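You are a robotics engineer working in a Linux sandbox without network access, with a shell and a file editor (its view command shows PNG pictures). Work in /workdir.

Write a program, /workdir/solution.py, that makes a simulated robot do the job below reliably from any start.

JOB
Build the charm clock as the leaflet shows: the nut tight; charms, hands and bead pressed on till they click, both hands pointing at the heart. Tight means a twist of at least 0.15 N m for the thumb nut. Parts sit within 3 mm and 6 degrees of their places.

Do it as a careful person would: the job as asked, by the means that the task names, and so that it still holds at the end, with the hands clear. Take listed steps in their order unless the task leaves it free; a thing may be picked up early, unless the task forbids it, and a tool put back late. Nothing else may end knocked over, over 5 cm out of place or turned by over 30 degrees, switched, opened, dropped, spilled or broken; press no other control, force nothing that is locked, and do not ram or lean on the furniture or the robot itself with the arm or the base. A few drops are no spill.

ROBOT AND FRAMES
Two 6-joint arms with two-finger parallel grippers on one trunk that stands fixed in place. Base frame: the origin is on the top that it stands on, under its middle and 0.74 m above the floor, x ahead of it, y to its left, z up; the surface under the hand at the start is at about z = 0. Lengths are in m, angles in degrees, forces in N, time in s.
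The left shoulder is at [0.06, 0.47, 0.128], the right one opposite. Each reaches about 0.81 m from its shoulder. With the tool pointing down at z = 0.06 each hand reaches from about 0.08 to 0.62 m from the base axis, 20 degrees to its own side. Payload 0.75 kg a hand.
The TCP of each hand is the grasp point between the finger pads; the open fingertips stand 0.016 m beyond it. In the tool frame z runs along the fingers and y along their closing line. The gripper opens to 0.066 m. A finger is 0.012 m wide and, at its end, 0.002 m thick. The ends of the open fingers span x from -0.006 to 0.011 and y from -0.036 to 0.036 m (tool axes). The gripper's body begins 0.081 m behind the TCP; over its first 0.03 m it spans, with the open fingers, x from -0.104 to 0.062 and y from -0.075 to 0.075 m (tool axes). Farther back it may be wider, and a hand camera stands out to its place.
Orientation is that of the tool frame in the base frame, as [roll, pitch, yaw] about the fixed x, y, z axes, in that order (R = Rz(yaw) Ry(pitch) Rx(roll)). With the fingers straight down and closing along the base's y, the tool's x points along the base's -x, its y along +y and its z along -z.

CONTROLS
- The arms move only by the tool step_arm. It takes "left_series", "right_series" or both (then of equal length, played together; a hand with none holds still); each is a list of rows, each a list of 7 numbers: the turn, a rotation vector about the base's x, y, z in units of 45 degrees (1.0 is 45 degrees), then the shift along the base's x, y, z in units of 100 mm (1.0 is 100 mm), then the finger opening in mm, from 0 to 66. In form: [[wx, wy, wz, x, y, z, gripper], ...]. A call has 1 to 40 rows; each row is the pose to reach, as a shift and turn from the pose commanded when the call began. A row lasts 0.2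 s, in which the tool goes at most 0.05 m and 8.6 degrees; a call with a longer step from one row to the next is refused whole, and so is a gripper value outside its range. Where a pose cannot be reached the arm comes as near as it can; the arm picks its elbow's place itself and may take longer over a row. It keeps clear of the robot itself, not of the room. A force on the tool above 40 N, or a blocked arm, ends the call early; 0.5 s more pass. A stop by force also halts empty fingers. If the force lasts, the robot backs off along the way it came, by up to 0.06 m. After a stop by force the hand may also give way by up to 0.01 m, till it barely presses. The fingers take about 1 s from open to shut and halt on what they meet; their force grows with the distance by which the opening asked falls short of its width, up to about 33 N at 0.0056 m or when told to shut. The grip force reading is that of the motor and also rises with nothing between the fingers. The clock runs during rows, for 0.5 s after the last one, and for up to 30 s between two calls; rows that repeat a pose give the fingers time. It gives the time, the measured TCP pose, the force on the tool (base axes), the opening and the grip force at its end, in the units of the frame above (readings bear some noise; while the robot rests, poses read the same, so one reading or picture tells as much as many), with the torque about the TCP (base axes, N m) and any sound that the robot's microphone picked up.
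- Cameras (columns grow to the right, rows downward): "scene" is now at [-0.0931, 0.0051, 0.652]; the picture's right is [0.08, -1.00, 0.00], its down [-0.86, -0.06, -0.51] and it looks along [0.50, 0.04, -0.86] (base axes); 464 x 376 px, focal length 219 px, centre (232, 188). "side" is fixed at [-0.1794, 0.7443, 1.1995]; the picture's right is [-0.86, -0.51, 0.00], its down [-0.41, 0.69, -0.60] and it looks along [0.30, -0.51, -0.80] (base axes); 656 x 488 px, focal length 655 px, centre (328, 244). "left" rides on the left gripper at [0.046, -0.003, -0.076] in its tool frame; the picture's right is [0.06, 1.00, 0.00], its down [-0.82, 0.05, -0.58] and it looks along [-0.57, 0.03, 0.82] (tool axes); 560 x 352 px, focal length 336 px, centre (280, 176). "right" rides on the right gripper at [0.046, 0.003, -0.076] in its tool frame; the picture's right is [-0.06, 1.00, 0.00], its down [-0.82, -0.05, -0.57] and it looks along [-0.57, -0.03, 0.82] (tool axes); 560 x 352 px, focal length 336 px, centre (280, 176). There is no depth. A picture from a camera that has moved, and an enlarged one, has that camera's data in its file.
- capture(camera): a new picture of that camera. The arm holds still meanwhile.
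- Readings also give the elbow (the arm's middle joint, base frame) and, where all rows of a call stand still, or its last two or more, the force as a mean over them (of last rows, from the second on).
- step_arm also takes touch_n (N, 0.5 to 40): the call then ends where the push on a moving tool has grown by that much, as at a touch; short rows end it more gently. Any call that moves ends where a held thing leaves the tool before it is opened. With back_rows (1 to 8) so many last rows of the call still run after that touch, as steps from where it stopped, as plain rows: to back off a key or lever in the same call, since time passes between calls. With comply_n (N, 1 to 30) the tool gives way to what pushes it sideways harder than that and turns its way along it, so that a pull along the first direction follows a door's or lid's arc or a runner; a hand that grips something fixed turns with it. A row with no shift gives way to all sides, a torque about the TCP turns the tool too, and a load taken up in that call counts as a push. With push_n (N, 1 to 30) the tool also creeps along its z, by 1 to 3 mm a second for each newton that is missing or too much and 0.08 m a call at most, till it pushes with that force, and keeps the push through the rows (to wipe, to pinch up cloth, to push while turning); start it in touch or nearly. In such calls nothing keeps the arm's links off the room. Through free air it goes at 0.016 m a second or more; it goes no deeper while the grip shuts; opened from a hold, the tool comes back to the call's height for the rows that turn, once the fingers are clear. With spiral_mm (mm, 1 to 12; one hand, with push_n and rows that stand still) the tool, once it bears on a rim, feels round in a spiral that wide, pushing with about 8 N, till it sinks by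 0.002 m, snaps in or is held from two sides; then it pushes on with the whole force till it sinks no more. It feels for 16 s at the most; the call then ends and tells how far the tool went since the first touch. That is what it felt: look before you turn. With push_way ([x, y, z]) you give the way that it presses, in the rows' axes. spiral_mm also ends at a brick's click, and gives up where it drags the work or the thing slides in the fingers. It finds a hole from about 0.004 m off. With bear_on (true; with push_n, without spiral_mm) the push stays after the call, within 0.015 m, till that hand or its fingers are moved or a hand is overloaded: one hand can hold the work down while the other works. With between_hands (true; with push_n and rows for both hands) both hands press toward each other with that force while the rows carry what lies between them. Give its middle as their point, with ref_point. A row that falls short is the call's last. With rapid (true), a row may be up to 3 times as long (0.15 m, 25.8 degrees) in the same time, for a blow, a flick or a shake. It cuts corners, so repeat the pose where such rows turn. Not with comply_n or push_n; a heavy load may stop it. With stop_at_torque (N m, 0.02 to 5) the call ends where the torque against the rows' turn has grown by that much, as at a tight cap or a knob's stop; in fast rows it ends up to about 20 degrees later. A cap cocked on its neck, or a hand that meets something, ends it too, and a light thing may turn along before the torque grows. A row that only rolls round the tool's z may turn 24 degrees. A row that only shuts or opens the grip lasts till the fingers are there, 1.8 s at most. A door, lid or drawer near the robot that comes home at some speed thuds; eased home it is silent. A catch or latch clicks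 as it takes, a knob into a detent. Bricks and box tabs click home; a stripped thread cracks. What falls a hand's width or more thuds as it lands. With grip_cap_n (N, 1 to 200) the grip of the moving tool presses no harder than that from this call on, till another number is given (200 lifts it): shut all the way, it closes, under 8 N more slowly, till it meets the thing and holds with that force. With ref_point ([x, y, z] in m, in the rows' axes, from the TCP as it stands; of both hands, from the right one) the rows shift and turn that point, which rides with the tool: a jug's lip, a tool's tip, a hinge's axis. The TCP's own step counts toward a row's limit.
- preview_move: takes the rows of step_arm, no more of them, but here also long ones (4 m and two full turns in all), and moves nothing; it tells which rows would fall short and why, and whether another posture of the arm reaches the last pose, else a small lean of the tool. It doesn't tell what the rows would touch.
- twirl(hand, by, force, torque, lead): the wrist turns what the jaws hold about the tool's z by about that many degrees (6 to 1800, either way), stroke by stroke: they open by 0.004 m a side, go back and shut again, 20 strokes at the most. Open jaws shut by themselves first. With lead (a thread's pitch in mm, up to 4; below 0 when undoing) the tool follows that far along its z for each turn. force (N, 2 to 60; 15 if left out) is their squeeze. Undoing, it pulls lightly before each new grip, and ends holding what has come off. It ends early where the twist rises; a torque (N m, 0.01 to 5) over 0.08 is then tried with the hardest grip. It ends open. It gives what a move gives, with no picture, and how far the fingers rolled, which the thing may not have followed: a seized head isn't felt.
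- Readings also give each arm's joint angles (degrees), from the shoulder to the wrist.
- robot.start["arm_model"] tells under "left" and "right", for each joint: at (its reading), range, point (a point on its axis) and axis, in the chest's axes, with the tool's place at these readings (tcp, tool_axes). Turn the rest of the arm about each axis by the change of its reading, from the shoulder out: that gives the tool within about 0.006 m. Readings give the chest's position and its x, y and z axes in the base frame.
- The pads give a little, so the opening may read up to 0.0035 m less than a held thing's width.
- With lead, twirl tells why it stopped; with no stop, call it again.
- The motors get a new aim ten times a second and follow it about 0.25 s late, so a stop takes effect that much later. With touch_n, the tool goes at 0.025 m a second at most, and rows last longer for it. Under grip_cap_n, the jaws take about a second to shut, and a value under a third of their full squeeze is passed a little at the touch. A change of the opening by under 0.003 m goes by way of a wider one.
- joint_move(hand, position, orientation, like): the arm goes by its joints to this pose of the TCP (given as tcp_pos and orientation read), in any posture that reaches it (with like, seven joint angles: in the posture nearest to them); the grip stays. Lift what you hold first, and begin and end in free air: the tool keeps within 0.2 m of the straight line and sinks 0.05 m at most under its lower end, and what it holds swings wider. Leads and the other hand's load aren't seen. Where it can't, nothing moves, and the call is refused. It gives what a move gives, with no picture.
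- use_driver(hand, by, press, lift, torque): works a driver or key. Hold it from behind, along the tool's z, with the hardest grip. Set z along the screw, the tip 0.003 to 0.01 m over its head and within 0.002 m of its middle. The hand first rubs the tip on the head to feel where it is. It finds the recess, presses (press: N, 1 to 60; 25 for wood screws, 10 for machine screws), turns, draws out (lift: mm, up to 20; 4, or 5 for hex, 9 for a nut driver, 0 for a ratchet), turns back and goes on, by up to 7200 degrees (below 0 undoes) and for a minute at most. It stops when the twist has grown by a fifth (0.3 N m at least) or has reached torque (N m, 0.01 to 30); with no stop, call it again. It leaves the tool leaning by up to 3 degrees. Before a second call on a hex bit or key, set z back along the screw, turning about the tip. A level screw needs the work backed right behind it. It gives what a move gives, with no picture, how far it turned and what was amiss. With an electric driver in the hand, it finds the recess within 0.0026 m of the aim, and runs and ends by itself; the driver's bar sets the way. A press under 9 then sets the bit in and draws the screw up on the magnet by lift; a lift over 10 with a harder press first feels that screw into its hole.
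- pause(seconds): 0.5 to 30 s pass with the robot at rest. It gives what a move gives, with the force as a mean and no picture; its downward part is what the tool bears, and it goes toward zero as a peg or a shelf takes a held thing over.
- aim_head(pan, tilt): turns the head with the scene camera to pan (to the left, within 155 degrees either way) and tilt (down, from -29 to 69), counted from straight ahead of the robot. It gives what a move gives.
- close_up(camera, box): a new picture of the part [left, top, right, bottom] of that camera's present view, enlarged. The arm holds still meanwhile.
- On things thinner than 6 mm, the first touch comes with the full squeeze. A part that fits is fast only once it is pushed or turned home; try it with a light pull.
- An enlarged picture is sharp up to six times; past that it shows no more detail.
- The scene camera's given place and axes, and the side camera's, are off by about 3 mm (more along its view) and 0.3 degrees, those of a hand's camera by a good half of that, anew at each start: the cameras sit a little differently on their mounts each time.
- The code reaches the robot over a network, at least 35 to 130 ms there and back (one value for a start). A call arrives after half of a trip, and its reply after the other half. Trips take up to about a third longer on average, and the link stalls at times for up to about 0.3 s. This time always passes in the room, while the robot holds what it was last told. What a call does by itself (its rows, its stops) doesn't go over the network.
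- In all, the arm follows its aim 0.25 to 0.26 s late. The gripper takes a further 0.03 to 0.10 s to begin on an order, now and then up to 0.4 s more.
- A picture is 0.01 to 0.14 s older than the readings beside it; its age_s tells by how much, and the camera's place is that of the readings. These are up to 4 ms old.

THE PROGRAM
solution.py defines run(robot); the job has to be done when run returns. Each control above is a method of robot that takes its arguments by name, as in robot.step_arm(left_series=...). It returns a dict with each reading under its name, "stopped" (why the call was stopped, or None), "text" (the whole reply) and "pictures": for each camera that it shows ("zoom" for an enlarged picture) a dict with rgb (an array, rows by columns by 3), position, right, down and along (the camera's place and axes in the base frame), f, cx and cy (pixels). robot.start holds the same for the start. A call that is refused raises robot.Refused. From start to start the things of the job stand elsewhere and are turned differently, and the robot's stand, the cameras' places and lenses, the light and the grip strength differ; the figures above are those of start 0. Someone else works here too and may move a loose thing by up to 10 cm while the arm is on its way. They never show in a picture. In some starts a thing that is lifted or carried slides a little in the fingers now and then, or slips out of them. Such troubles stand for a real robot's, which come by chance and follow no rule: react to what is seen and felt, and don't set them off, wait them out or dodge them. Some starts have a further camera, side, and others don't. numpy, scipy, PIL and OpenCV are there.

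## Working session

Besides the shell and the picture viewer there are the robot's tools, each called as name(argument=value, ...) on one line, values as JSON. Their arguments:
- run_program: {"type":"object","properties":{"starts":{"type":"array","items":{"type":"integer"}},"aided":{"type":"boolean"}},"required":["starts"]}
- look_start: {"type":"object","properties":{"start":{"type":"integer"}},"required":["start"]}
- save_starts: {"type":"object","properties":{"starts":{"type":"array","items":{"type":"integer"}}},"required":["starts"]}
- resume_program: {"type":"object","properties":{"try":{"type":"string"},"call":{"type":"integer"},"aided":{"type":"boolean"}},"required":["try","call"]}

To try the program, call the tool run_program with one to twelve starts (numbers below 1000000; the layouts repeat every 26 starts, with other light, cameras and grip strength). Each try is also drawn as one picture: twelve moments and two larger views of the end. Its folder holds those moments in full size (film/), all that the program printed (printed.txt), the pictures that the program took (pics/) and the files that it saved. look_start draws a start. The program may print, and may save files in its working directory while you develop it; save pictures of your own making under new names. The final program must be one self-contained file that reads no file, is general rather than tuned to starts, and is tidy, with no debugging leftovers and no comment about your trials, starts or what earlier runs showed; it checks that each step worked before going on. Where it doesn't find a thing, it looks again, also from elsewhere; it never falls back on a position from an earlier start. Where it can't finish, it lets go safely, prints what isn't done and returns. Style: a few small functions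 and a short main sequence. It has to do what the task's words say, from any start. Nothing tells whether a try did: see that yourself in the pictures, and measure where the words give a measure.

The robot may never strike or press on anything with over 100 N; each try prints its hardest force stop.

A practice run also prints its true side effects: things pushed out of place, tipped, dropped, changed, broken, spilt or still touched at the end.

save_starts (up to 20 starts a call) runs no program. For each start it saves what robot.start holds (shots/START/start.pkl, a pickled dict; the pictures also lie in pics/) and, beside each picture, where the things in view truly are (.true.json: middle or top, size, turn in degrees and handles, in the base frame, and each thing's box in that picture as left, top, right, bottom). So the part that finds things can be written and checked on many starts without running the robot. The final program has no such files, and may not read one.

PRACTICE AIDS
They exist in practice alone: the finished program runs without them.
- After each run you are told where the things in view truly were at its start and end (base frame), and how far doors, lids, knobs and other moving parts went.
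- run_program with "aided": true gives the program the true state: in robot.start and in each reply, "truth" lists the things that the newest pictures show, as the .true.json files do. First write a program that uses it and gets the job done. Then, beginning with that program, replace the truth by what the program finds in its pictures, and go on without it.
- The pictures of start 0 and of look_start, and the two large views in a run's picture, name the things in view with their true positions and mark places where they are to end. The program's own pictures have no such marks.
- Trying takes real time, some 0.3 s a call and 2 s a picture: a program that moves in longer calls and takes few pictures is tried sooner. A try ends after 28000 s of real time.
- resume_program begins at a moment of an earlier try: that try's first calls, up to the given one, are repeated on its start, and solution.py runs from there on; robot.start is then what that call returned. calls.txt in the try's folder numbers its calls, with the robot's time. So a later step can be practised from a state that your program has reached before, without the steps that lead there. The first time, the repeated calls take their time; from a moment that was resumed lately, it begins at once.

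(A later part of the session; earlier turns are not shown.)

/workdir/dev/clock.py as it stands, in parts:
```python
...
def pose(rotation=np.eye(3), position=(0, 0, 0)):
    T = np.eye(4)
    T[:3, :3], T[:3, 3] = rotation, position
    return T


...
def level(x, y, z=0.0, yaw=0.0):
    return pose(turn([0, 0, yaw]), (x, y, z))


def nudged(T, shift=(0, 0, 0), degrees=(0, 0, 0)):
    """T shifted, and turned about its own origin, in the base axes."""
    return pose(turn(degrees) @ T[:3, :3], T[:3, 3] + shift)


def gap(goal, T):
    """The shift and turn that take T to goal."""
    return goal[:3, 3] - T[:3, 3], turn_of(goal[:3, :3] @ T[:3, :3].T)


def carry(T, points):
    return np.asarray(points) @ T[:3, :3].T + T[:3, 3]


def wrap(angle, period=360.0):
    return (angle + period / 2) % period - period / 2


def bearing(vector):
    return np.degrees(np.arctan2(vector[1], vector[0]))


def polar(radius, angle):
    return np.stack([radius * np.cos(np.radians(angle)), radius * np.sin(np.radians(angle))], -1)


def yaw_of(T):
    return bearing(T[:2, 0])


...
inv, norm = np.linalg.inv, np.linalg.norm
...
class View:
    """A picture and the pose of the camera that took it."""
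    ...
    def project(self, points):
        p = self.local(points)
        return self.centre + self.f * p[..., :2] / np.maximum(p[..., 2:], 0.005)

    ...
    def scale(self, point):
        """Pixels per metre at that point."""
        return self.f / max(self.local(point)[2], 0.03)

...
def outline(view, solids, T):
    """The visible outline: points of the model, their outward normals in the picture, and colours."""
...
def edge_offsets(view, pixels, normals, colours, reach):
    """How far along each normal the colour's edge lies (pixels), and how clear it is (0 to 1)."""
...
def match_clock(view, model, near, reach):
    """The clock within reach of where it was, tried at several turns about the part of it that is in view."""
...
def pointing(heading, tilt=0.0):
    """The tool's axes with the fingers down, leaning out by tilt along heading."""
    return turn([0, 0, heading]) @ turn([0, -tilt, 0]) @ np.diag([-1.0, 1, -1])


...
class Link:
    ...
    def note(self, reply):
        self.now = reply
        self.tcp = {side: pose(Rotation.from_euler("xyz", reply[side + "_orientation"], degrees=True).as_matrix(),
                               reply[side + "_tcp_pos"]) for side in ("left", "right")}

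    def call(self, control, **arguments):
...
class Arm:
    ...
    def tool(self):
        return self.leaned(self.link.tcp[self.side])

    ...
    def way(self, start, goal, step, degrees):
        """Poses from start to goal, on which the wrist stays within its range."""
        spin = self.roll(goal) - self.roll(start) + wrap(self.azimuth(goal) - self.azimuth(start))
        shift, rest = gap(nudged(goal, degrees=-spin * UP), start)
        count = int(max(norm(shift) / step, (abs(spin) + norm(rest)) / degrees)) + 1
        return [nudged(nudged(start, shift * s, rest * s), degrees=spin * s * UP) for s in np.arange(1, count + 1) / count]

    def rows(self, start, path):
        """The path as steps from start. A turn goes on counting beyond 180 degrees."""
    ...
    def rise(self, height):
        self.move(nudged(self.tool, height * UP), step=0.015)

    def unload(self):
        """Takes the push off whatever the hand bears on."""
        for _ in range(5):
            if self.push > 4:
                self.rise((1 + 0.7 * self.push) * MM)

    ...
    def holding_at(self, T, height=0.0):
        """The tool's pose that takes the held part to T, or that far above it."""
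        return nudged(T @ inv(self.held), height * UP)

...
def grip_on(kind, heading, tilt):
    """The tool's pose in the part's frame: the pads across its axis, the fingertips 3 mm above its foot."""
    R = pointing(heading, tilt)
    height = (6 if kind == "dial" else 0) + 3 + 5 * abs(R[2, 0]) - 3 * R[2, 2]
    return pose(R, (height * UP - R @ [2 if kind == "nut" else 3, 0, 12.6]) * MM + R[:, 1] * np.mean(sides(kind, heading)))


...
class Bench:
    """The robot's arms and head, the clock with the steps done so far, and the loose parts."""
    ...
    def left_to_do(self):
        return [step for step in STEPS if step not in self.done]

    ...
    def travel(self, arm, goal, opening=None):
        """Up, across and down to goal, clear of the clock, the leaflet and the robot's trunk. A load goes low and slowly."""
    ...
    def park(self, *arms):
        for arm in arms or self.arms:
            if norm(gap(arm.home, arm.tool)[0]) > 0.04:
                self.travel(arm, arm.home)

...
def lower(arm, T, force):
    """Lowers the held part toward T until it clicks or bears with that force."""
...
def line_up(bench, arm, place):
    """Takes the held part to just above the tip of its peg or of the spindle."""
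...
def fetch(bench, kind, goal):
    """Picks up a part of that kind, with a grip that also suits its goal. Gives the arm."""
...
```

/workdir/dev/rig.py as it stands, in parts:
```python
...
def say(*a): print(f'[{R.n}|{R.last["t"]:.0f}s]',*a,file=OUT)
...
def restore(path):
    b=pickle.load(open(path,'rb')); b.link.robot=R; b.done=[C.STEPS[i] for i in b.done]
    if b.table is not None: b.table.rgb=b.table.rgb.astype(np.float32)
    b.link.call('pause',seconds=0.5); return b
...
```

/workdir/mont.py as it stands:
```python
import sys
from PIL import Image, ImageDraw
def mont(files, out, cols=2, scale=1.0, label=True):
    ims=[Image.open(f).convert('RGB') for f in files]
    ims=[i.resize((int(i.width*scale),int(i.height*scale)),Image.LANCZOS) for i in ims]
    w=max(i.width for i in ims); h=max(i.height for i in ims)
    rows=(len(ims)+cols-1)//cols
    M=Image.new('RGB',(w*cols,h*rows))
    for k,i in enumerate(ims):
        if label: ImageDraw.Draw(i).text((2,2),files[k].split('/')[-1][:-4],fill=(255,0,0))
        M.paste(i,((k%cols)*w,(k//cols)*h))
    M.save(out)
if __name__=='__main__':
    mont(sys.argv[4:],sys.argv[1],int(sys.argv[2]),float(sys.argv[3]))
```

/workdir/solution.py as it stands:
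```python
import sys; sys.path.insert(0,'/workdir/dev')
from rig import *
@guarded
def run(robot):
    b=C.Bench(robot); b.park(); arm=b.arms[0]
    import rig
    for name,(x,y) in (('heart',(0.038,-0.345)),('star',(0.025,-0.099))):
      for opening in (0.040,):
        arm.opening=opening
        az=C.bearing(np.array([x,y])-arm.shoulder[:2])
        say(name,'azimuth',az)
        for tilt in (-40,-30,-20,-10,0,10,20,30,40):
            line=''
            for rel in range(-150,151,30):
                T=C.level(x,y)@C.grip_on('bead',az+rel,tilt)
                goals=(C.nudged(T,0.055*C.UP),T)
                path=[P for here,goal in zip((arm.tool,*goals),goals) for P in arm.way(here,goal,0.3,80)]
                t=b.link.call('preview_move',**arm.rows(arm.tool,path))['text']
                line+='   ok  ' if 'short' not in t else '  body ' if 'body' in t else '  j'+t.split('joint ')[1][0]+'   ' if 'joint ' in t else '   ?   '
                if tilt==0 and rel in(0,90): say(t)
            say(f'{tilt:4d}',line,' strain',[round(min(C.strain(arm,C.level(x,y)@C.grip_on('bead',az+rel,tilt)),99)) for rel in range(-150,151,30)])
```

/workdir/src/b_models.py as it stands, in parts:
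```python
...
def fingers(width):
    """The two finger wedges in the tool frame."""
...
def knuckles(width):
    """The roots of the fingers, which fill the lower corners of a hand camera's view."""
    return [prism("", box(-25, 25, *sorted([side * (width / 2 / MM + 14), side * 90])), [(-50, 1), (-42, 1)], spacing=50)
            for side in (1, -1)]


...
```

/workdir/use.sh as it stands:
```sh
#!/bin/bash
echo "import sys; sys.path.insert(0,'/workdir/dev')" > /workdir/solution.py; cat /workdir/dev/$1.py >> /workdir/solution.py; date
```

```bash
cd /workdir; grep -v ' cmd' runs/029_start1/out.txt | cut -c1-330
```

```text
[2|4s] heart azimuth 99.98182928773318
[13|4s]  -40   body   body   body   body   body   body   body   body   body   body   body   strain [0, 0, 0, 0, 0, 0, 0, 0, 0, 0, 0]
[24|4s]  -30   body   body   body   body   body   body   body   body   body   body   body   strain [0, 0, 0, 0, 0, 0, 0, 0, 0, 0, 0]
[35|4s]  -20   body   body   body   body   body   body   body   body   body   body   body   strain [0, 0, 0, 0, 0, 0, 0, 0, 0, 0, 0]
[46|4s]  -10   body   body   body   body   body   body   body   body   body   body   body   strain [0, 0, 0, 0, 0, 0, 0, 0, 0, 0, 0]
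[52|4s] right hand would fall short: row 2, 3 (row 2: the arm would meet the robot's body; short by 0.045 m and 11.0 degrees; no clear posture reaches the last pose from here; it does with the tool turned by [-9.0, -12.0, 0.0] degrees about the base axes)
[55|4s] right hand would fall short: row 3, 4 (row 3: the arm would meet the robot's body; short by 0.044 m and 22.0 degrees; no clear posture reaches the last pose from here)
[57|4s]    0   body   body   body   body   body   body   body   body   body   body   body   strain [1, 0, 0, 0, 0, 0, 0, 0, 0, 0, 1]
[68|4s]   10   body   body   body   body   body   body   body   body   body   body   body   strain [1, 0, 0, 0, 0, 0, 0, 0, 0, 0, 1]
[79|4s]   20   body   body   body   body   body   body   body   body   body   body   body   strain [2, 1, 0, 0, 0, 99, 0, 0, 0, 1, 2]
[90|4s]   30   body   body   body   body   body   body   body   body   body   body   body   strain [99, 1, 0, 0, 0, 99, 0, 0, 0, 1, 99]
[101|4s]   40   body   body   body   body   j6     body   body   body   body   body   body   strain [99, 2, 1, 1, 0, 99, 0, 1, 1, 2, 99]
[101|4s] star azimuth 95.38931175997341
[112|4s]  -40    ok     ok     ok    body   body   body   body   body   body    ok     ok    strain [0, 0, 0, 0, 0, 0, 0, 0, 0, 0, 0]
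[123|4s]  -30    ok     ok     ok    body   body   body   body   body   body    ok     ok    strain [0, 0, 0, 0, 0, 0, 0, 0, 0, 0, 0]
[134|4s]  -20    ok     ok     ok    body   body   body   body   body   body    ok     ok    strain [0, 0, 0, 0, 0, 0, 0, 0, 0, 0, 0]
[145|4s]  -10    ok     ok    body   body    ok    body   body   body   body    ok     ok    strain [0, 0, 0, 0, 0, 0, 0, 0, 0, 0, 0]
[151|4s] right hand would fall short: row 3 (row 3: the arm would meet the robot's body; short by 0.052 m and 0.0 degrees; no clear posture reaches the last pose from here; it does with the tool turned by [-1.0, 15.0, 0.0] degrees about the base axes)
[154|4s] right hand would fall short: row 4 (row 4: the arm would meet the robot's body; short by 0.005 m and 0.0 degrees; no clear posture reaches the last pose from here; it does with the tool turned by [15.0, 1.0, 0.0] degrees about the base axes)
[156|4s]    0    ok     ok    body   body    ok    body   body    ok    body   body    ok    strain [1, 0, 0, 0, 0, 0, 0, 0, 0, 0, 1]
[167|4s]   10    ok     ok    body    ok     ok     ok    body    ok     ok    body    ok    strain [1, 0, 0, 0, 0, 0, 0, 0, 0, 0, 1]
[178|4s]   20   body   body   body    ok     ok     ok     ok     ok     ok    body    ok    strain [1, 0, 0, 0, 0, 0, 0, 0, 0, 0, 1]
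[189|4s]   30   body   body   body    ok     ok     ok     ok     ok     ok    body   body   strain [1, 0, 0, 0, 0, 0, 0, 0, 0, 0, 1]
[200|4s]   40   body   body   body    ok     ok     ok     ok     ok     ok    body   body   strain [2, 0, 0, 0, 0, 99, 0, 0, 0, 0, 2]
[200|4s] END real 87s
```

```bash
cd /workdir; cat > dev/t5.py <<'EOF'
from rig import *
import re
@guarded
def run(robot):
    b=C.Bench(robot); b.park(); arm=b.arms[0]
    for name,(x,y) in (('heart',(0.038,-0.345)),):
        arm.opening=0.04
        az=C.bearing(np.array([x,y])-arm.shoulder[:2]); out=np.r_[C.polar(1,az),0]
        b.travel(arm,C.pose(C.pointing(az),np.r_[x,y,0.09]+0.12*out))
        say(name,'azimuth',az,'cols rel -150..150; letters: stage,h55,h30,h15,h0')
        for tilt in (-45,-35,-25,-15,0,15,25,35):
            line=''
            for rel in range(-150,151,30):
                T=C.level(x,y)@C.grip_on('bead',az+rel,tilt)
                path=arm.way(arm.tool,C.nudged(T,0.07*C.UP+0.1*out),0.3,80); n=len(path)
                path+=[C.nudged(T,h*C.UP) for h in (0.055,0.03,0.015,0)]
                t=b.link.call('preview_move',**arm.rows(arm.tool,path))['text']
                m=re.search(r'short: row ([\d, ]+)',t); bad=[int(k) for k in m.group(1).split(',')] if m else []
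                line+=' '+''.join(('b' if 'body' in t else 'j') if k in bad else '.' for k in range(n,n+5))+('!' if 'no clear' in t else ' ')
                if rel in(0,) and bad: say('     ',t[25:])
            say(f'{tilt:4d}',line)
EOF
./use.sh t5
```

```text
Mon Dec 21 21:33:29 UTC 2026
```

run_program(starts=[1], aided=true)

```text
start 1: the program ran to its end; ended at 20 s after 91 calls; force stops 0; side effects: none; picture: runs/030_start1/film.png
truly, at the start (base frame, m): clock case middle [0.281, 0.035, 0.037], turned -165.0 degrees; clock dial middle [0.271, 0.45, 0.016], turned 83.0 degrees; flower charm middle [0.111, -0.054, 0.006], turned -2.0 degrees; star charm middle [0.025, -0.099, 0.006], turned 94.0 degrees; flower charm middle [0.102, -0.197, 0.006], turned 143.0 degrees; heart charm middle [0.038, -0.345, 0.006], turned -75.0 degrees; flower charm middle [0.14, -0.131, 0.006], turned -173.0 degrees; flower charm middle [0.223, -0.24, 0.006], turned -90.0 degrees; star charm middle [0.376, -0.193, 0.006], turned -11.0 degrees; flower charm middle [0.208, -0.368, 0.006], turned -98.0 degrees; flower charm middle [0.26, -0.142, 0.006], turned 0.0 degrees; star charm middle [0.284, -0.189, 0.006], turned 6.0 degrees; flower charm middle [0.281, -0.262, 0.006], turned -6.0 degrees; flower charm middle [0.374, -0.313, 0.006], turned -98.0 degrees; hour hand middle [0.15, 0.278, 0.005], turned -19.0 degrees; minute hand middle [0.033, 0.26, 0.004], turned 12.0 degrees
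truly, at the end (base frame, m): clock case middle [0.281, 0.035, 0.037], turned -165.0 degrees; clock dial middle [0.271, 0.45, 0.016], turned 83.0 degrees; flower charm middle [0.111, -0.054, 0.006], turned -2.0 degrees; star charm middle [0.025, -0.099, 0.006], turned 94.0 degrees; flower charm middle [0.102, -0.197, 0.006], turned 143.0 degrees; heart charm middle [0.038, -0.345, 0.006], turned -75.0 degrees; flower charm middle [0.14, -0.131, 0.006], turned -173.0 degrees; flower charm middle [0.223, -0.24, 0.006], turned -90.0 degrees; star charm middle [0.376, -0.193, 0.006], turned -11.0 degrees; flower charm middle [0.208, -0.368, 0.006], turned -98.0 degrees; flower charm middle [0.26, -0.142, 0.006], turned 0.0 degrees; star charm middle [0.284, -0.189, 0.006], turned 6.0 degrees; flower charm middle [0.281, -0.262, 0.006], turned -6.0 degrees; flower charm middle [0.374, -0.313, 0.006], turned -98.0 degrees; hour hand middle [0.15, 0.278, 0.005], turned -19.0 degrees; minute hand middle [0.033, 0.26, 0.004], turned 12.0 degrees
```

```bash
cd /workdir; grep -v ' cmd' runs/030_start1/out.txt | cut -c1-250
```

```text
[3|9s] heart azimuth 99.98182928773318 cols rel -150..150; letters: stage,h55,h30,h15,h0
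[14|9s]  -45  .bbbb! .bbbb! .bbbb! .bbbb! .....  .....  .bbbb  .bbbb! .bbbb! .bbbb! bbbbb!
[25|9s]  -35  .bbbb! .bbbb! .bbbb! .bbbb! .....  .....  ..bbb  .bbbb! .bbbb! .bbbb! .bbbb!
[36|9s]  -25  .bbbb! .bbbb! .bbbb! .bbbb! .....  .....  .bbbb! .bbbb! .bbbb! .bbbb! .bbbb!
[47|9s]  -15  .bbbb! .bbbb! .bbbb! .bbbb! .....  .....  .bbbb! .bbbb! .bbbb! .bbbb! .bbbb!
[53|9s]       rt: row 3, 4, 5 (row 3: the arm would meet the robot's body; short by 0.007 m and 0.0 degrees; no clear posture reaches the last pose from here; it does with the tool turned by [-9.0, -12.0, 0.0] degrees about the base axes)
[58|9s]    0  .bbbb! .bbbb! .bbbb! .bbbb! .bbbb! ..bbb! .bbbb! .bbbb! .bbbb! .bbbb! .bbbb!
[64|9s]       rt: row 2, 3, 4, 5 (row 2: the arm would meet the robot's body; short by 0.006 m and 0.0 degrees; no clear posture reaches the last pose from here; it does with the tool turned by [-30.0, -5.0, 0.0] degrees about the base axes)
[69|9s]   15  .bbbb! .bbbb! .bbbb! .bbbb! .bbbb! .bbbb! .bbbb! .bbbb! .bbbb! .bbbb! ..bbb!
[75|9s]       rt: row 2, 3, 4, 5 (row 2: the arm would meet the robot's body; short by 0.011 m and 0.0 degrees; no clear posture reaches the last pose from here)
[80|9s]   25  .bbbb! .bbbb! .bbbb! .bbbb! .bbbb! .bbbb! .bbbb! .bbbb! .bbbb! .bbbb! ..... 
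[86|9s]       rt: row 2, 3, 4, 5 (row 2: the arm would meet the robot's body; short by 0.035 m and 0.0 degrees; no clear posture reaches the last pose from here)
[91|9s]   35  .bbbb  .bbbb! .bbbb! .bbbb! .bbbb! .bbbb! .bbbb! .bbbb! .bbbb! .bbbb! ..... 
[91|9s] END real 45s
```

```bash
cd /workdir; cat > dev/t6.py <<'EOF'
from rig import *
import rig
@guarded
def run(robot):
    b=restore('/workdir/runs/028_start133/ck/c653.pkl'); step=b.left_to_do[0]
    arm=C.fetch(b,step.kind,b.clock@step.place); place0=step.place@C.level(0,0,0,arm.load.spin)
    for off in [(0,0),(1,0),(-1,0),(0,1),(0,-1),(2,0),(-2,0),(0,2),(0,-2),(0,0)]:
        ax=arm.holding_at(b.clock@place0)[:3,:2]*[[1],[1],[0]]; ax/=np.linalg.norm(ax,axis=0)
        place=C.inv(b.clock)@C.nudged(b.clock@place0,ax@off/1000)
        clicks=b.link.clicks
        C.line_up(b,arm,place)
        C.lower(arm,b.clock@place,7)
        e=C.gap(arm.tool@arm.held,b.clock@place0)[0]*1000
        say('RESULT',off,'click' if b.link.clicks>clicks else 'no','err(tool xy,z)',e@ax,f'{e[2]:.1f} F{arm.push:.0f}')
        if b.link.clicks==clicks:
            t=b.link.now['t']
            r=b.link.call('step_arm',**arm.rows(arm.tool,[arm.tool]*3),push_n=10,spiral_mm=3,push_way=[0,0,-1])
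            e=C.gap(arm.tool@arm.held,b.clock@place0)[0]*1000
            say('RESULT   spiral','click' if b.link.clicks>clicks else 'no',e@ax,f'{e[2]:.1f} F{arm.push:.0f} t{r["t"]-t:.0f}',[l for l in r['text'].split('\n') if not l.startswith(('left','right_','chest','head','t:','right j'))])
        arm.unload(); arm.rise(0.03)
        say('RESULT     clicks',b.link.clicks,'w',arm.width)
EOF
./use.sh t6
```

```text
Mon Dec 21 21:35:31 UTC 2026
```

resume_program(try="028_start133", call=653, aided=true)

```text
start 133: the program ran to its end; ended at 620 s after 15 calls; force stops 0; side effects: ck bead is still touched; picture: runs/031_start133/film.png
truly, at the start (base frame, m): clock case middle [0.205, -0.023, 0.037], turned -88.0 degrees; clock dial middle [0.343, 0.289, 0.02], turned 6.0 degrees; thumb nut middle [0.111, 0.172, 0.005], turned -151.0 degrees; flower charm middle [0.178, -0.199, 0.006], turned -17.0 degrees; star charm middle [0.18, -0.258, 0.006], turned -157.0 degrees; flower charm middle [0.099, -0.242, 0.006], turned 112.0 degrees; heart charm middle [0.171, -0.396, 0.006], turned 118.0 degrees; flower charm middle [0.254, -0.183, 0.006], turned 55.0 degrees; flower charm middle [0.261, -0.25, 0.006], turned -23.0 degrees; star charm middle [0.235, -0.31, 0.006], turned 84.0 degrees; flower charm middle [0.254, -0.368, 0.006], turned -180.0 degrees; flower charm middle [0.398, -0.172, 0.006], turned 125.0 degrees; star charm middle [0.316, -0.25, 0.006], turned 166.0 degrees; flower charm middle [0.396, -0.307, 0.006], turned -155.0 degrees; flower charm middle [0.298, -0.331, 0.006], turned -85.0 degrees; hour hand middle [0.17, 0.193, 0.005], turned -8.0 degrees
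truly, at the end (base frame, m): clock case middle [0.199, -0.016, 0.037], turned -83.0 degrees; clock dial middle [0.199, -0.015, 0.032], turned -83.0 degrees; thumb nut middle [0.199, -0.016, 0.044], turned -137.0 degrees; flower charm middle [0.132, 0.014, 0.036], turned 6.0 degrees; star charm middle [0.207, -0.09, 0.037], turned -126.0 degrees; flower charm middle [0.259, 0.03, 0.037], turned 74.0 degrees; heart charm middle [0.273, -0.007, 0.036], turned -84.0 degrees; flower charm middle [0.14, -0.059, 0.036], turned 78.0 degrees; flower charm middle [0.171, -0.083, 0.037], turned 21.0 degrees; star charm middle [0.191, 0.06, 0.036], turned 75.0 degrees; flower charm middle [0.243, -0.075, 0.036], turned -138.0 degrees; flower charm middle [0.267, -0.044, 0.036], turned 150.0 degrees; star charm middle [0.125, -0.025, 0.037], turned -137.0 degrees; flower charm middle [0.229, 0.051, 0.037], turned -94.0 degrees; flower charm middle [0.156, 0.043, 0.036], turned -66.0 degrees; hour hand middle [0.218, -0.013, 0.055], turned -81.0 degrees
Traceback (most recent call last):
  File "/workdir/dev/rig.py", line 28, in g
    try: r=f(*a,**k)
           ~^^^^^^^^
  File "/workdir/dev/clock.py", line 944, in see_clock
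    raise Trouble("the clock is not where it was")
clock.Trouble: the clock is not where it was
```

```bash
cd /workdir; grep -E 'RESULT|!!|Error|END|SLID' runs/031*/out.txt | cut -c1-330
```

```text
[15|620s] !! see_clock the clock is not where it was
[15|620s] END real 900s
```

```bash
cd /workdir; python3 - <<'EOF'
import cv2,numpy as np
ims=[]
for s,n in ((130,529),(130,532),(130,595),(130,682),(130,506),(133,678),(140,626),(140,703)):
    im=cv2.imread(f'runs/028_start{s}/ov/{n:04d}.jpg'); c=im[0:260,310:520]
    c=cv2.resize((255*(c/255.)**0.7).astype(np.uint8),None,fx=1.9,fy=1.9,interpolation=cv2.INTER_CUBIC); cv2.putText(c,f'{s}:{n}',(3,480),0,0.6,(255,0,255),2); ims.append(c)
cv2.imwrite('/tmp/m.png',np.vstack([np.hstack(ims[:4]),np.hstack(ims[4:])]))
EOF
```

```text
(no output)
```

View /tmp/m.png

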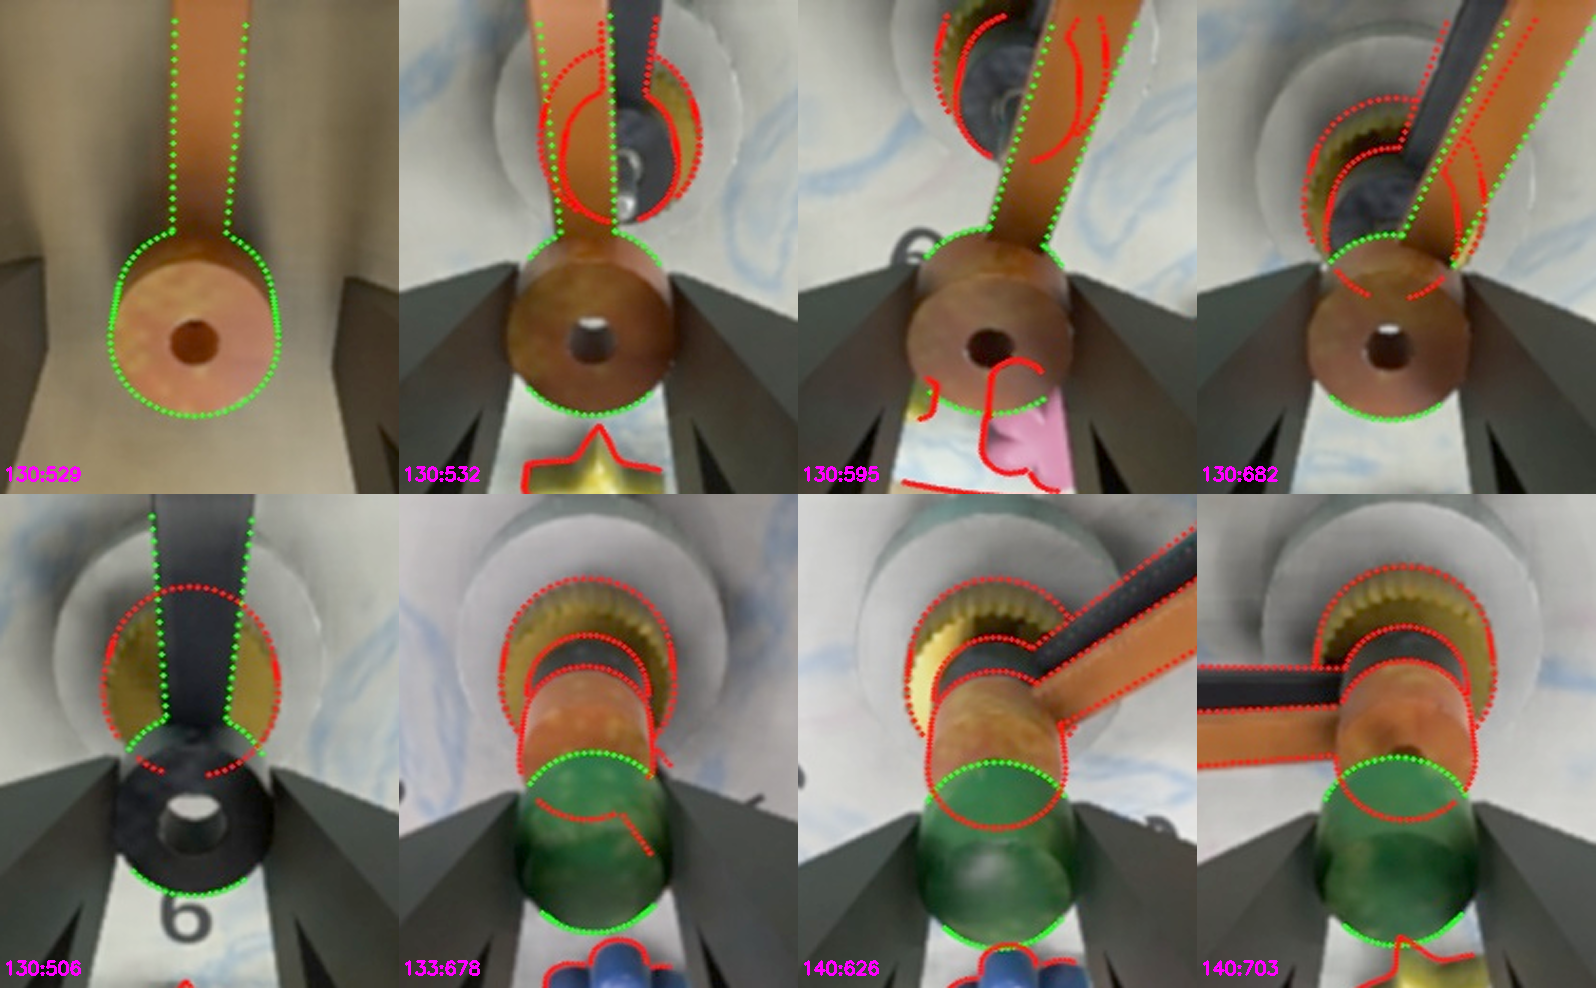

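```bash
cd /workdir; cat > dev/an2.py <<'EOF'
import sys,json,glob,pickle,re
sys.path.insert(0,'/workdir/dev')
import numpy as np, cv2, clock as C
np.set_printoptions(precision=2, suppress=True, linewidth=200)
def pics(d):
    """call number -> picture dict"""
    log=pickle.load(open(d+'/log.pkl','rb')); files=sorted(glob.glob(d+'/pics/*.json'),key=lambda f:int(re.match(r'\d+',f.split('/')[-1]).group()))
    files=[f for f in files if 'true' not in f]; meta=[(f,json.load(open(f))) for f in files]
    out={}; k=0
    for n,name,kw,e,last in log:
        if name in('capture','close_up'):
            p=dict(list(e['pictures'].values())[0])
            for j in range(k,len(meta)):
                if np.allclose(meta[j][1]['position'],p['position'],atol=2e-4) and abs(meta[j][1]['f']-p['f'])<0.6 and abs(meta[j][1]['cx']-p['cx'])<0.6 and abs(meta[j][1]['cy']-p['cy'])<0.6:
                    p['file']=meta[j][0][:-5]+'.png'; k=j+1; break
            out[n]=(p,last,kw)
    return out
def view(P,n):
    p=dict(P[n][0]); p['rgb']=cv2.imread(p['file'])[...,::-1]; return C.View(p)
EOF
ls runs/028_start130/pics | sed -n 1,12p; cat runs/028_start130/pics/$(ls runs/028_start130/pics | grep right.json | sed -n 2p); grep -E 'held minute|lowered|DONE minute' runs/028_start13[356]/out.txt runs/028_start140/out.txt | grep -A3 'held minute' | cut -c9-130
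```

```text
000_left.json
000_left.png
000_right.json
000_right.png
000_scene.json
000_scene.png
000_side.json
000_side.png
003_right.json
003_right.png
004_left.json
004_left.png
{"position": [0.2853, -0.4674, 0.3564], "right": [0.0593, 0.9982, 0.0028], "down": [0.8179, -0.0502, 0.5732], "along": [0.5723, -0.0317, -0.8195], "f": 335.7, "cx": 280.0, "cy": 176.0, "age_s": 0.112}_start133/out.txt:[624|577s]  held minute hand [ 6.4  0.0 15.4] d [ 1.9  0.0 -3.8] [-0.6 14.8  1.1] share 0.96 SLID
_start133/out.txt:[627|580s]  held minute hand [ 6.5  0.1 15.2] d [ 0.1  0.0 -0.2] [-0.0  0.2 -0.1] share 0.97 
_start133/out.txt:[631|584s]  lowered to [ -1.2   2.8 -17.5] [ 0.9  0.5 -0.7] F14
_start133/out.txt:[634|585s]  held minute hand [ 7.7  0.0 13.4] d [ 1.2 -0.0 -1.8] [-0.1 -0.6 -0.4] share 0.93 
_start133/out.txt:[637|588s]  held minute hand [ 6.2 -0.0 15.5] d [-1.4 -0.1  2.1] [ 0.3 -0.2  0.5] share 0.95 SLID
_start133/out.txt:[641|591s]  held minute hand [ 6.1  0.0 15.8] d [-0.1  0.1  0.2] [-0.1 -0.1 -0.2] share 0.99 
_start133/out.txt:[650|599s]  lowered to [-1.7  0.6 -2.5] [1.2 0.0 0.4] F13
_start133/out.txt:[653|602s] DONE minute hand
_start133/out.txt:[684|634s]  lowered to [-1.1 -1.5 -3.1] [-0.7  0.3 -0.4] F12

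_start135/out.txt:[710|629s]  held minute hand [ 4.9  0.0 19.2] d [ 0.8  0.0 -0.3] [-0.2 -0.0 -2.0] share 0.88 
_start135/out.txt:[713|632s]  held minute hand [ 5.1 -0.1 18.9] d [ 0.2 -0.1 -0.3] [ 0.1 -0.1  0.0] share 1.00 
_start135/out.txt:[720|638s]  lowered to [ 0.0 -0.1 -0.8] [0.3 0.2 0.4] F7
_start135/out.txt:[723|642s] DONE minute hand
_start135/out.txt:[746|666s]  lowered to [ 0.1 -1.0  1.1] [-0.5  0.4  0.1] F13

_start136/out.txt:[806|697s]  held minute hand [ 2.3 -0.1 17.2] d [-0.4 -0.1 -1.2] [0.1 0.0 1.2] share 0.73 
_start136/out.txt:[809|699s]  held minute hand [ 2.3 -0.0 17.2] d [-0.0  0.1 -0.0] [ 0.4  0.0 -0.3] share 0.82 
_start136/out.txt:[815|704s]  lowered to [  0.6   3.1 -15.7] [ 0.4  0.9 -0.3] F13
_start136/out.txt:[818|706s]  held minute hand [ 2.2 -0.2 17.4] d [-0.1 -0.2  0.2] [0.6 0.0 0.3] share 0.91 
_start136/out.txt:[822|710s]  held minute hand [ 2.5 -0.2 17.0] d [ 0.3  0.0 -0.4] [0.4 0.1 0.3] share 0.92 
_start136/out.txt:[830|716s]  lowered to [ -1.3   2.6 -15.8] [1.3 1.1 0.1] F16
_start136/out.txt:[834|719s]  held minute hand [ 3.6 -0.2 15.3] d [ 1.2 -0.1 -1.7] [ 0.3  0.1 -0.1] share 0.78 
_start136/out.txt:[837|722s]  held minute hand [ 4.5 -0.3 13.9] d [ 0.9 -0.1 -1.4] [0.3 0.1 0.0] share 0.82 
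_start136/out.txt:[847|730s]  lowered to [ -1.9   4.9 -19.1] [2.4 1.6 0.1] F21
_start136/out.txt:[869|752s]  lowered to [ 0.1  0.1 -4.7] [ 1.3  0.5 -0.1] F7
_start136/out.txt:[886|773s]  held minute hand [ 4.8  0.3 19.3] d [ 0.6  0.3 -0.1] [ 0.0  0.0 -0.5] share 0.92 
_start136/out.txt:[889|776s]  held minute hand [ 4.9 -0.0 19.4] d [ 0.0 -0.3  0.1] [ 0.1 -0.2 -0.6] share 0.98 
_start136/out.txt:[896|782s]  lowered to [-0.6  0.2 -0.2] [ 0.2 -0.1 -0.5] F6
_start136/out.txt:[899|786s] DONE minute hand
_start136/out.txt:[920|808s]  lowered to [0.7 0.4 1.2] [-0.3  0.4  0.3] F9

_start140/out.txt:[598|649s]  held minute hand [ 4.8  0.1 17.7] d [ 0.3  0.1 -0.1] [-0.0  0.0 -0.1] share 0.75 
_start140/out.txt:[601|652s]  held minute hand [ 4.7  0.1 18.1] d [-0.1 -0.0  0.4] [0.0 0.0 0.5] share 0.77 
_start140/out.txt:[608|659s]  lowered to [-0.3 -0.4 -0.7] [ 0.5 -0.0  0.4] F9
_start140/out.txt:[611|662s] DONE minute hand
_start140/out.txt:[632|688s]  lowered to [-0.9 -1.3 -3.8] [-0.9  0.2  0.4] F12
```

```bash
cd /workdir; cat > /tmp/cal.py <<'EOF'
import sys; sys.path.insert(0,'/workdir/dev')
from an2 import *
MM=.001
res={}
for s in (130,133,135,136,140):
    d=f'runs/028_start{s}'; P=pics(d); L=open(d+'/out.txt').read().split('\n')
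    k=[i for i,l in enumerate(L) if 'STEP bead' in l][0]
    for l in L[k:]:
        m=re.match(r'\[(\d+)\|.*(clock|follow) \[ *(\S+) +(\S+) +(\S+)\] y(\S+)',l)
        if not m or 'find' in l: continue
        n=int(m.group(1)); v=view(P,n); last=P[n][1]; side=P[n][2]['camera']
        from scipy.spatial.transform import Rotation as R
        tool=C.pose(R.from_euler('xyz',last[side+'_orientation'],degrees=True).as_matrix(),last[side+'_tcp_pos'])
        v.blockers=[(x,tool) for x in C.knuckles(.016)+C.fingers(.016)]+[(C.MODELS['bead'][0],tool@C.inv(C.grip_on('bead',0,10)))]
        T=C.level(*[float(m.group(i))*MM for i in (3,4,5)],float(m.group(6)))
        model=[C.SHELL,C.NOTCH_PIN,*C.SPINDLE,*(x.at(st.place) for st in C.STEPS[:-1] for x in C.MODELS[st.kind])]
        T,sh=C.match_clock(v,model,T,0.02)
        if sh<0.85: continue
        for kind,z in (('minute hand',58),('hour hand',49)):
            H,_=C.fit([v],C.MODELS[kind],T@C.level(0,0,z*MM),0.002,[1e-5]*3+[.01,.01,3])
            if kind=='hour hand': v.blockers+=[(x,M) for x in C.MODELS['minute hand']]; v.mask=None
            M=H
            pts,nor,col=C.outline(v,C.MODELS[kind],H)
            if len(pts)<5: continue
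            W=C.carry(H,pts); off,cl=C.edge_offsets(v,v.project(W),nor,col,5); off=off/np.array([v.scale(w) for w in W])*1000
            eye=C.carry(C.inv(H),v.pose[:3,3])
            line=''
            for a,b in((-9,7.9),(9,20),(20,30),(30,45),(45,66)):
                sel=(pts[:,0]>a*MM)&(pts[:,0]<b*MM)&(cl>.4)
                line+=' | '+' '.join(f'{np.median(off[sel&sd]):5.2f}' if (sel&sd).sum()>3 else '  -  ' for sd in (pts[:,1]>0,pts[:,1]<0))
            print(s,n,kind[:4],f'yaw{C.wrap(C.yaw_of(H)-C.yaw_of(T)):5.1f}','eye',(eye*1000).round(),line)
EOF
python3 /tmp/cal.py | awk '{k=$1 $3; if (c[k]++<4) print}'
```

```text
130 705 minu yaw  0.1 eye [-15. -59. 138.]  |  0.04  0.20 |  0.42  0.36 |  0.30  0.32 |  0.15  0.27 | -0.01  0.01
130 705 hour yaw -0.6 eye [-15. -59. 147.]  |   -     -   |   -    0.01 |   -    0.00 |   -   -0.07 |   -     -  
130 708 minu yaw  0.2 eye [-18. -54. 106.]  |  0.16  0.09 |  0.49  0.28 |  0.36  0.27 |  0.22  0.24 |  0.02 -0.03
130 708 hour yaw -0.4 eye [-17. -54. 115.]  |   -     -   |   -    0.03 |   -   -0.01 |   -   -0.03 |   -     -  
133 675 minu yaw -0.7 eye [-51.  42. 151.]  | -0.28  0.21 |  0.11  0.68 | -0.04   -   |   -     -   |   -     -  
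133 675 hour yaw -2.8 eye [-53.  41. 160.]  | -0.39   -   | -0.33   -   | -0.12   -   |  0.19   -   |   -     -  
133 678 minu yaw  0.5 eye [-47.  34. 111.]  | -0.61 -0.21 |   -     -   |   -     -   |   -     -   |   -     -  
133 678 hour yaw -0.2 eye [-48.  33. 120.]  | -0.55 -0.33 |   -     -   |   -     -   |   -     -   |   -     -  
133 687 minu yaw -0.6 eye [-47.  33. 136.]  | -0.30  0.14 |  0.10  0.70 | -0.00   -   |   -     -   |   -     -  
133 687 hour yaw -2.7 eye [-49.  32. 145.]  | -0.40 -0.44 |   -     -   | -0.11   -   |  0.08   -   |   -     -  
133 691 minu yaw -0.4 eye [-49.  30. 113.]  | -0.71 -0.20 |   -     -   |   -     -   |   -     -   |   -     -  
133 691 hour yaw -0.2 eye [-49.  31. 122.]  | -0.52 -0.32 |   -     -   |   -     -   |   -     -   |   -     -  
135 737 minu yaw  0.1 eye [ 15. -61. 141.]  | -0.02  0.15 |  0.45  0.29 |  0.37  0.26 |  0.22  0.21 |  0.02  0.03
135 737 hour yaw -0.2 eye [ 16. -61. 150.]  |   -    0.37 |   -    0.06 |   -    0.01 |   -   -0.04 |   -     -  
135 741 minu yaw  0.2 eye [ 11. -59. 109.]  |   -    0.15 |  0.49  0.24 |  0.40  0.26 |  0.27  0.24 |  0.07 -0.00
135 741 hour yaw -0.1 eye [ 11. -59. 118.]  |   -    0.27 |   -    0.03 |   -   -0.03 |   -    0.01 |   -    0.46
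136 912 minu yaw  0.8 eye [ 25. -60. 141.]  | -0.07  0.05 |  0.39  0.38 |  0.35  0.40 |  0.22  0.37 |  0.00   -  
136 912 hour yaw  0.9 eye [ 25. -60. 150.]  |   -    0.42 |   -   -1.30 |   -    0.00 |   -   -0.05 |   -     -  
136 915 minu yaw  1.0 eye [ 24. -49. 111.]  |  0.06  0.04 |  0.44  0.30 |  0.35  0.35 |  0.15  0.37 | -0.03   -  
136 915 hour yaw  1.0 eye [ 24. -49. 120.]  |   -    0.08 |   -   -0.03 |   -   -0.02 |   -     -   |   -     -  
140 624 minu yaw -1.4 eye [ 34.  50. 141.]  |  0.03  0.40 |  0.28  0.47 |   -    0.08 |   -     -   |   -     -  
140 624 hour yaw -0.7 eye [ 34.  50. 150.]  | -0.37   -   |  0.01   -   |   -     -   |   -     -   |   -     -  
140 626 minu yaw -0.4 eye [ 32.  50. 107.]  | -0.00 -0.04 |  0.07  0.69 |  0.12  0.47 |  0.23  0.25 |   -    0.03
140 626 hour yaw -0.8 eye [ 31.  50. 116.]  |  0.04   -   | -0.06   -   | -0.00   -   |  0.04   -   |   -     -  
140 635 minu yaw -1.3 eye [ 31.  49. 136.]  |  0.05  0.41 |  0.26  0.53 |   -    0.19 |   -   -0.09 |   -     -  
140 635 hour yaw -1.4 eye [ 31.  50. 145.]  | -0.40   -   |  0.00   -   |   -     -   |   -     -   |   -     -  
140 638 minu yaw -0.5 eye [ 30.  49. 109.]  |  0.01 -0.33 |  0.08  0.67 |  0.17  0.43 |  0.25  0.17 |   -   -0.01
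140 638 hour yaw -0.9 eye [ 30.  49. 118.]  | -0.05   -   | -0.08   -   |  0.01   -   |   -     -   |   -     -  
```

```bash
cd /workdir; grep -E '!! (sight|pick_up)' runs/028_start1{33,35,36,40}/out.txt | cut -c10-90; R=runs/028_start; n=$(grep -m1 '!! sight' ${R}135/out.txt | sed 's/\[\([0-9]*\).*/\1/'); python3 mont.py /tmp/m.png 4 0.5 ${R}130/ov/0567.jpg ${R}130/ov/0570.jpg ${R}133/ov/0309.jpg ${R}133/ov/0569.jpg ${R}135/ov/$(printf %04d $n).jpg ${R}136/ov/0117.jpg ${R}140/ov/0014.jpg $(ls ${R}140/ov/050[0-6].jpg | tail -1); sed -n '/PICK nut/,/^\[98|/p' ${R}136/out.txt | cut -c1-130 | head -34
```

```text
start133/out.txt:[309|274s] !! sight the star is not where it was
start133/out.txt:[309|274s] !! pick_up the star is not where it was
start133/out.txt:[569|526s] !! sight the hour hand is not where it was
start133/out.txt:[569|526s] !! pick_up the hour hand is not where it was
start135/out.txt:[343|261s] !! sight the heart is not where it was
start135/out.txt:[343|261s] !! pick_up the heart is not where it was
start136/out.txt:[98|84s] !! pick_up the fingers did not get around the nut
start136/out.txt:[117|103s] !! sight the nut is not where it was
start136/out.txt:[117|103s] !! pick_up the nut is not where it was
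start140/out.txt:[14|12s] !! sight the dial is not where it was
start140/out.txt:[14|12s] !! pick_up the dial is not where it was
start140/out.txt:[506|555s] !! pick_up the fingers did not get around the pink fl
[69|50s] PICK nut left cost 5.2 at [490.6 100.1   0.0] y1.1 t0.0 heading -179 tilt 12 spin 345
[70|62s]    l cmd[ -11.7 -439.4 -140.3]60° got[ -15.7 -435.5 -139.8] z160.5 F[-2.5  2.8 -1.7] Tz-0.02 w66.3 
[71|62s]  clock [343.1 -18.4   1.2] y-5.3 t0.0 d [-3.3 -1.3  1.2] lean [-1.5  0.0  0.0] share 0.98
[72|67s]    l cmd[ 174.5   71.2 -105.8]121° got[ 176.5   68.7 -102.3] z58.4 F[ 1.2 -0.5  1.4] Tz0.00 w37.1 
[73|67s]  sight nut [486.8  98.6  -0.9] y1.1 t1.1 d [-3.8 -1.6 -0.9] share 0.93
[74|68s]    l cmd[-10.7   1.2 -20.2]2° got[-11.6   4.5 -37.5] z20.8 F[ 4.3 -4.3 -1.0] Tz0.02 w37.1 
[75|69s]    l cmd[ 0.9 -3.3  0.0]0° got[-0.4 -1.6  0.9] z21.7 F[-0.1 -0.4 -1.8] Tz0.02 w37.1 
[76|69s]  sight nut [485.6  97.9  -4.8] y1.1 t0.6 d [-1.2 -0.6 -4.0] share 0.86
[77|70s]    l cmd[ 0.5 -2.0 -6.7]0° got[ 1.3 -2.2  1.4] z23.7 F[-2.5  1.8 -0.3] Tz0.02 w37.1 
[78|71s]    l cmd[-0.8  0.1 -7.9]0° got[ 2.4 -2.3  0.3] z24.0 F[-0.2 -0.8  1.6] Tz-0.02 w37.1 
[79|72s]    l cmd[-3.2  2.4 -8.2]0° got[-2.3  1.1 -6.9] z17.1 F[ 1.3 -2.2  9.9] Tz0.06 w37.1 
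[80|72s]  sight nut [486.0  98.1  -3.5] y1.1 t0.6 d [0.4 0.2 1.4] share 0.79
[81|73s]    l cmd[ 0.0  0.0 18.0]0° got[-2.4  3.5 -0.4] z17.1 F[ 1.5 -1.1 -0.8] Tz-0.04 w37.1 
[82|74s]    l cmd[ 2.7 -1.8 -0.7]0° got[ 1.7 -1.8  4.9] z22.0 F[-2.6  2.9 -1.0] Tz0.01 w36.7 
[83|74s]    l cmd[ 1.0 -0.0 -4.3]0° got[ 1.1 -1.2  1.8] z23.8 F[-2.7  2.6  0.2] Tz0.03 w36.7 
[84|75s]    l cmd[-0.1  1.2 -5.9]0° got[ 1.6 -1.7 -1.1] z22.7 F[0.7 0.2 1.1] Tz0.00 w36.7 
[85|75s]  sight nut [485.5  98.2  -5.4] y1.1 t0.5 d [-0.5  0.1 -2.0] share 0.93
[86|76s]    l cmd[-1.7  3.0 -6.9]0° got[-0.9  1.5 -5.7] z17.2 F[-0.7 -1.2 11.6] Tz0.10 w37.6 
[87|76s]  sight nut [485.9  98.0  -4.8] y1.1 t0.7 d [ 0.4 -0.2  0.6] share 0.85
[88|77s]    l cmd[ 0.0  0.0 18.0]0° got[-2.9  4.3  0.2] z17.4 F[-0.5  0.9 -1.3] Tz-0.03 w36.9 
[89|78s]    l cmd[ 3.0 -2.8 -1.3]0° got[ 4.9 -3.6  9.1] z26.5 F[-2.3  2.6 -1.1] Tz0.00 w36.9 
[90|79s]    l cmd[-1.9  0.8 -8.7]0° got[-0.2 -0.2 -3.7] z22.8 F[ 0.6 -1.0  1.2] Tz0.02 w36.9 
[91|80s]    l cmd[-1.7  1.0 -5.3]0° got[-1.1  0.5 -4.9] z17.9 F[ 1.4 -1.1  1.0] Tz0.01 w36.9 
[92|80s]  sight nut [485.9  97.8  -4.8] y1.1 t0.9 d [-0.0 -0.2  0.0] share 0.91
[93|80s]    l cmd[-0.2  0.4 -2.0]0° got[ 0.2  0.2 -0.9] z17.1 F[-0.9 -0.2  8.3] Tz0.11 w37.6 
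[94|80s]  sight nut [486.1  98.2  -4.4] y1.1 t1.3 d [0.2 0.4 0.4] share 0.85
[95|82s]    l cmd[ 0.0  0.0 18.0]0° got[-2.4  3.5  0.8] z18.2 F[-1.1  0.5 -1.9] Tz-0.02 w36.7 
[96|82s]    l cmd[ 2.5 -3.0 -1.8]2° got[ 3.4 -4.0  1.5] z19.7 F[ 2.2 -2.7 -0.8] Tz0.02 w36.7 
[97|83s]    l cmd[-0.9  1.0 -3.3]0° got[-0.6  0.0 -2.9] z16.8 F[ 2.3 -3.9  2.9] Tz0.08 w37.0 
[98|84s]    l cmd[-0.3  1.0 -0.4]0° got[0.0 0.1 0.1] z16.9 F[ 2.9 -4.2  3.6] Tz0.07 w36.9 
[115|91s] PICK nut left cost 5.4 at [490.4 100.1   0.0] y0.0 t0.0 heading -270 tilt 12 spin 345
[116|103s]    l cmd[ 156.5 -370.0 -232.3]90° got[ 154.4 -368.4 -227.9] z59.3 F[0.4 0.0 1.3] Tz-0.02 w36.9 
[117|103s] !! sight the nut is not where it was
[117|103s] !! pick_up the nut is not where it was
```

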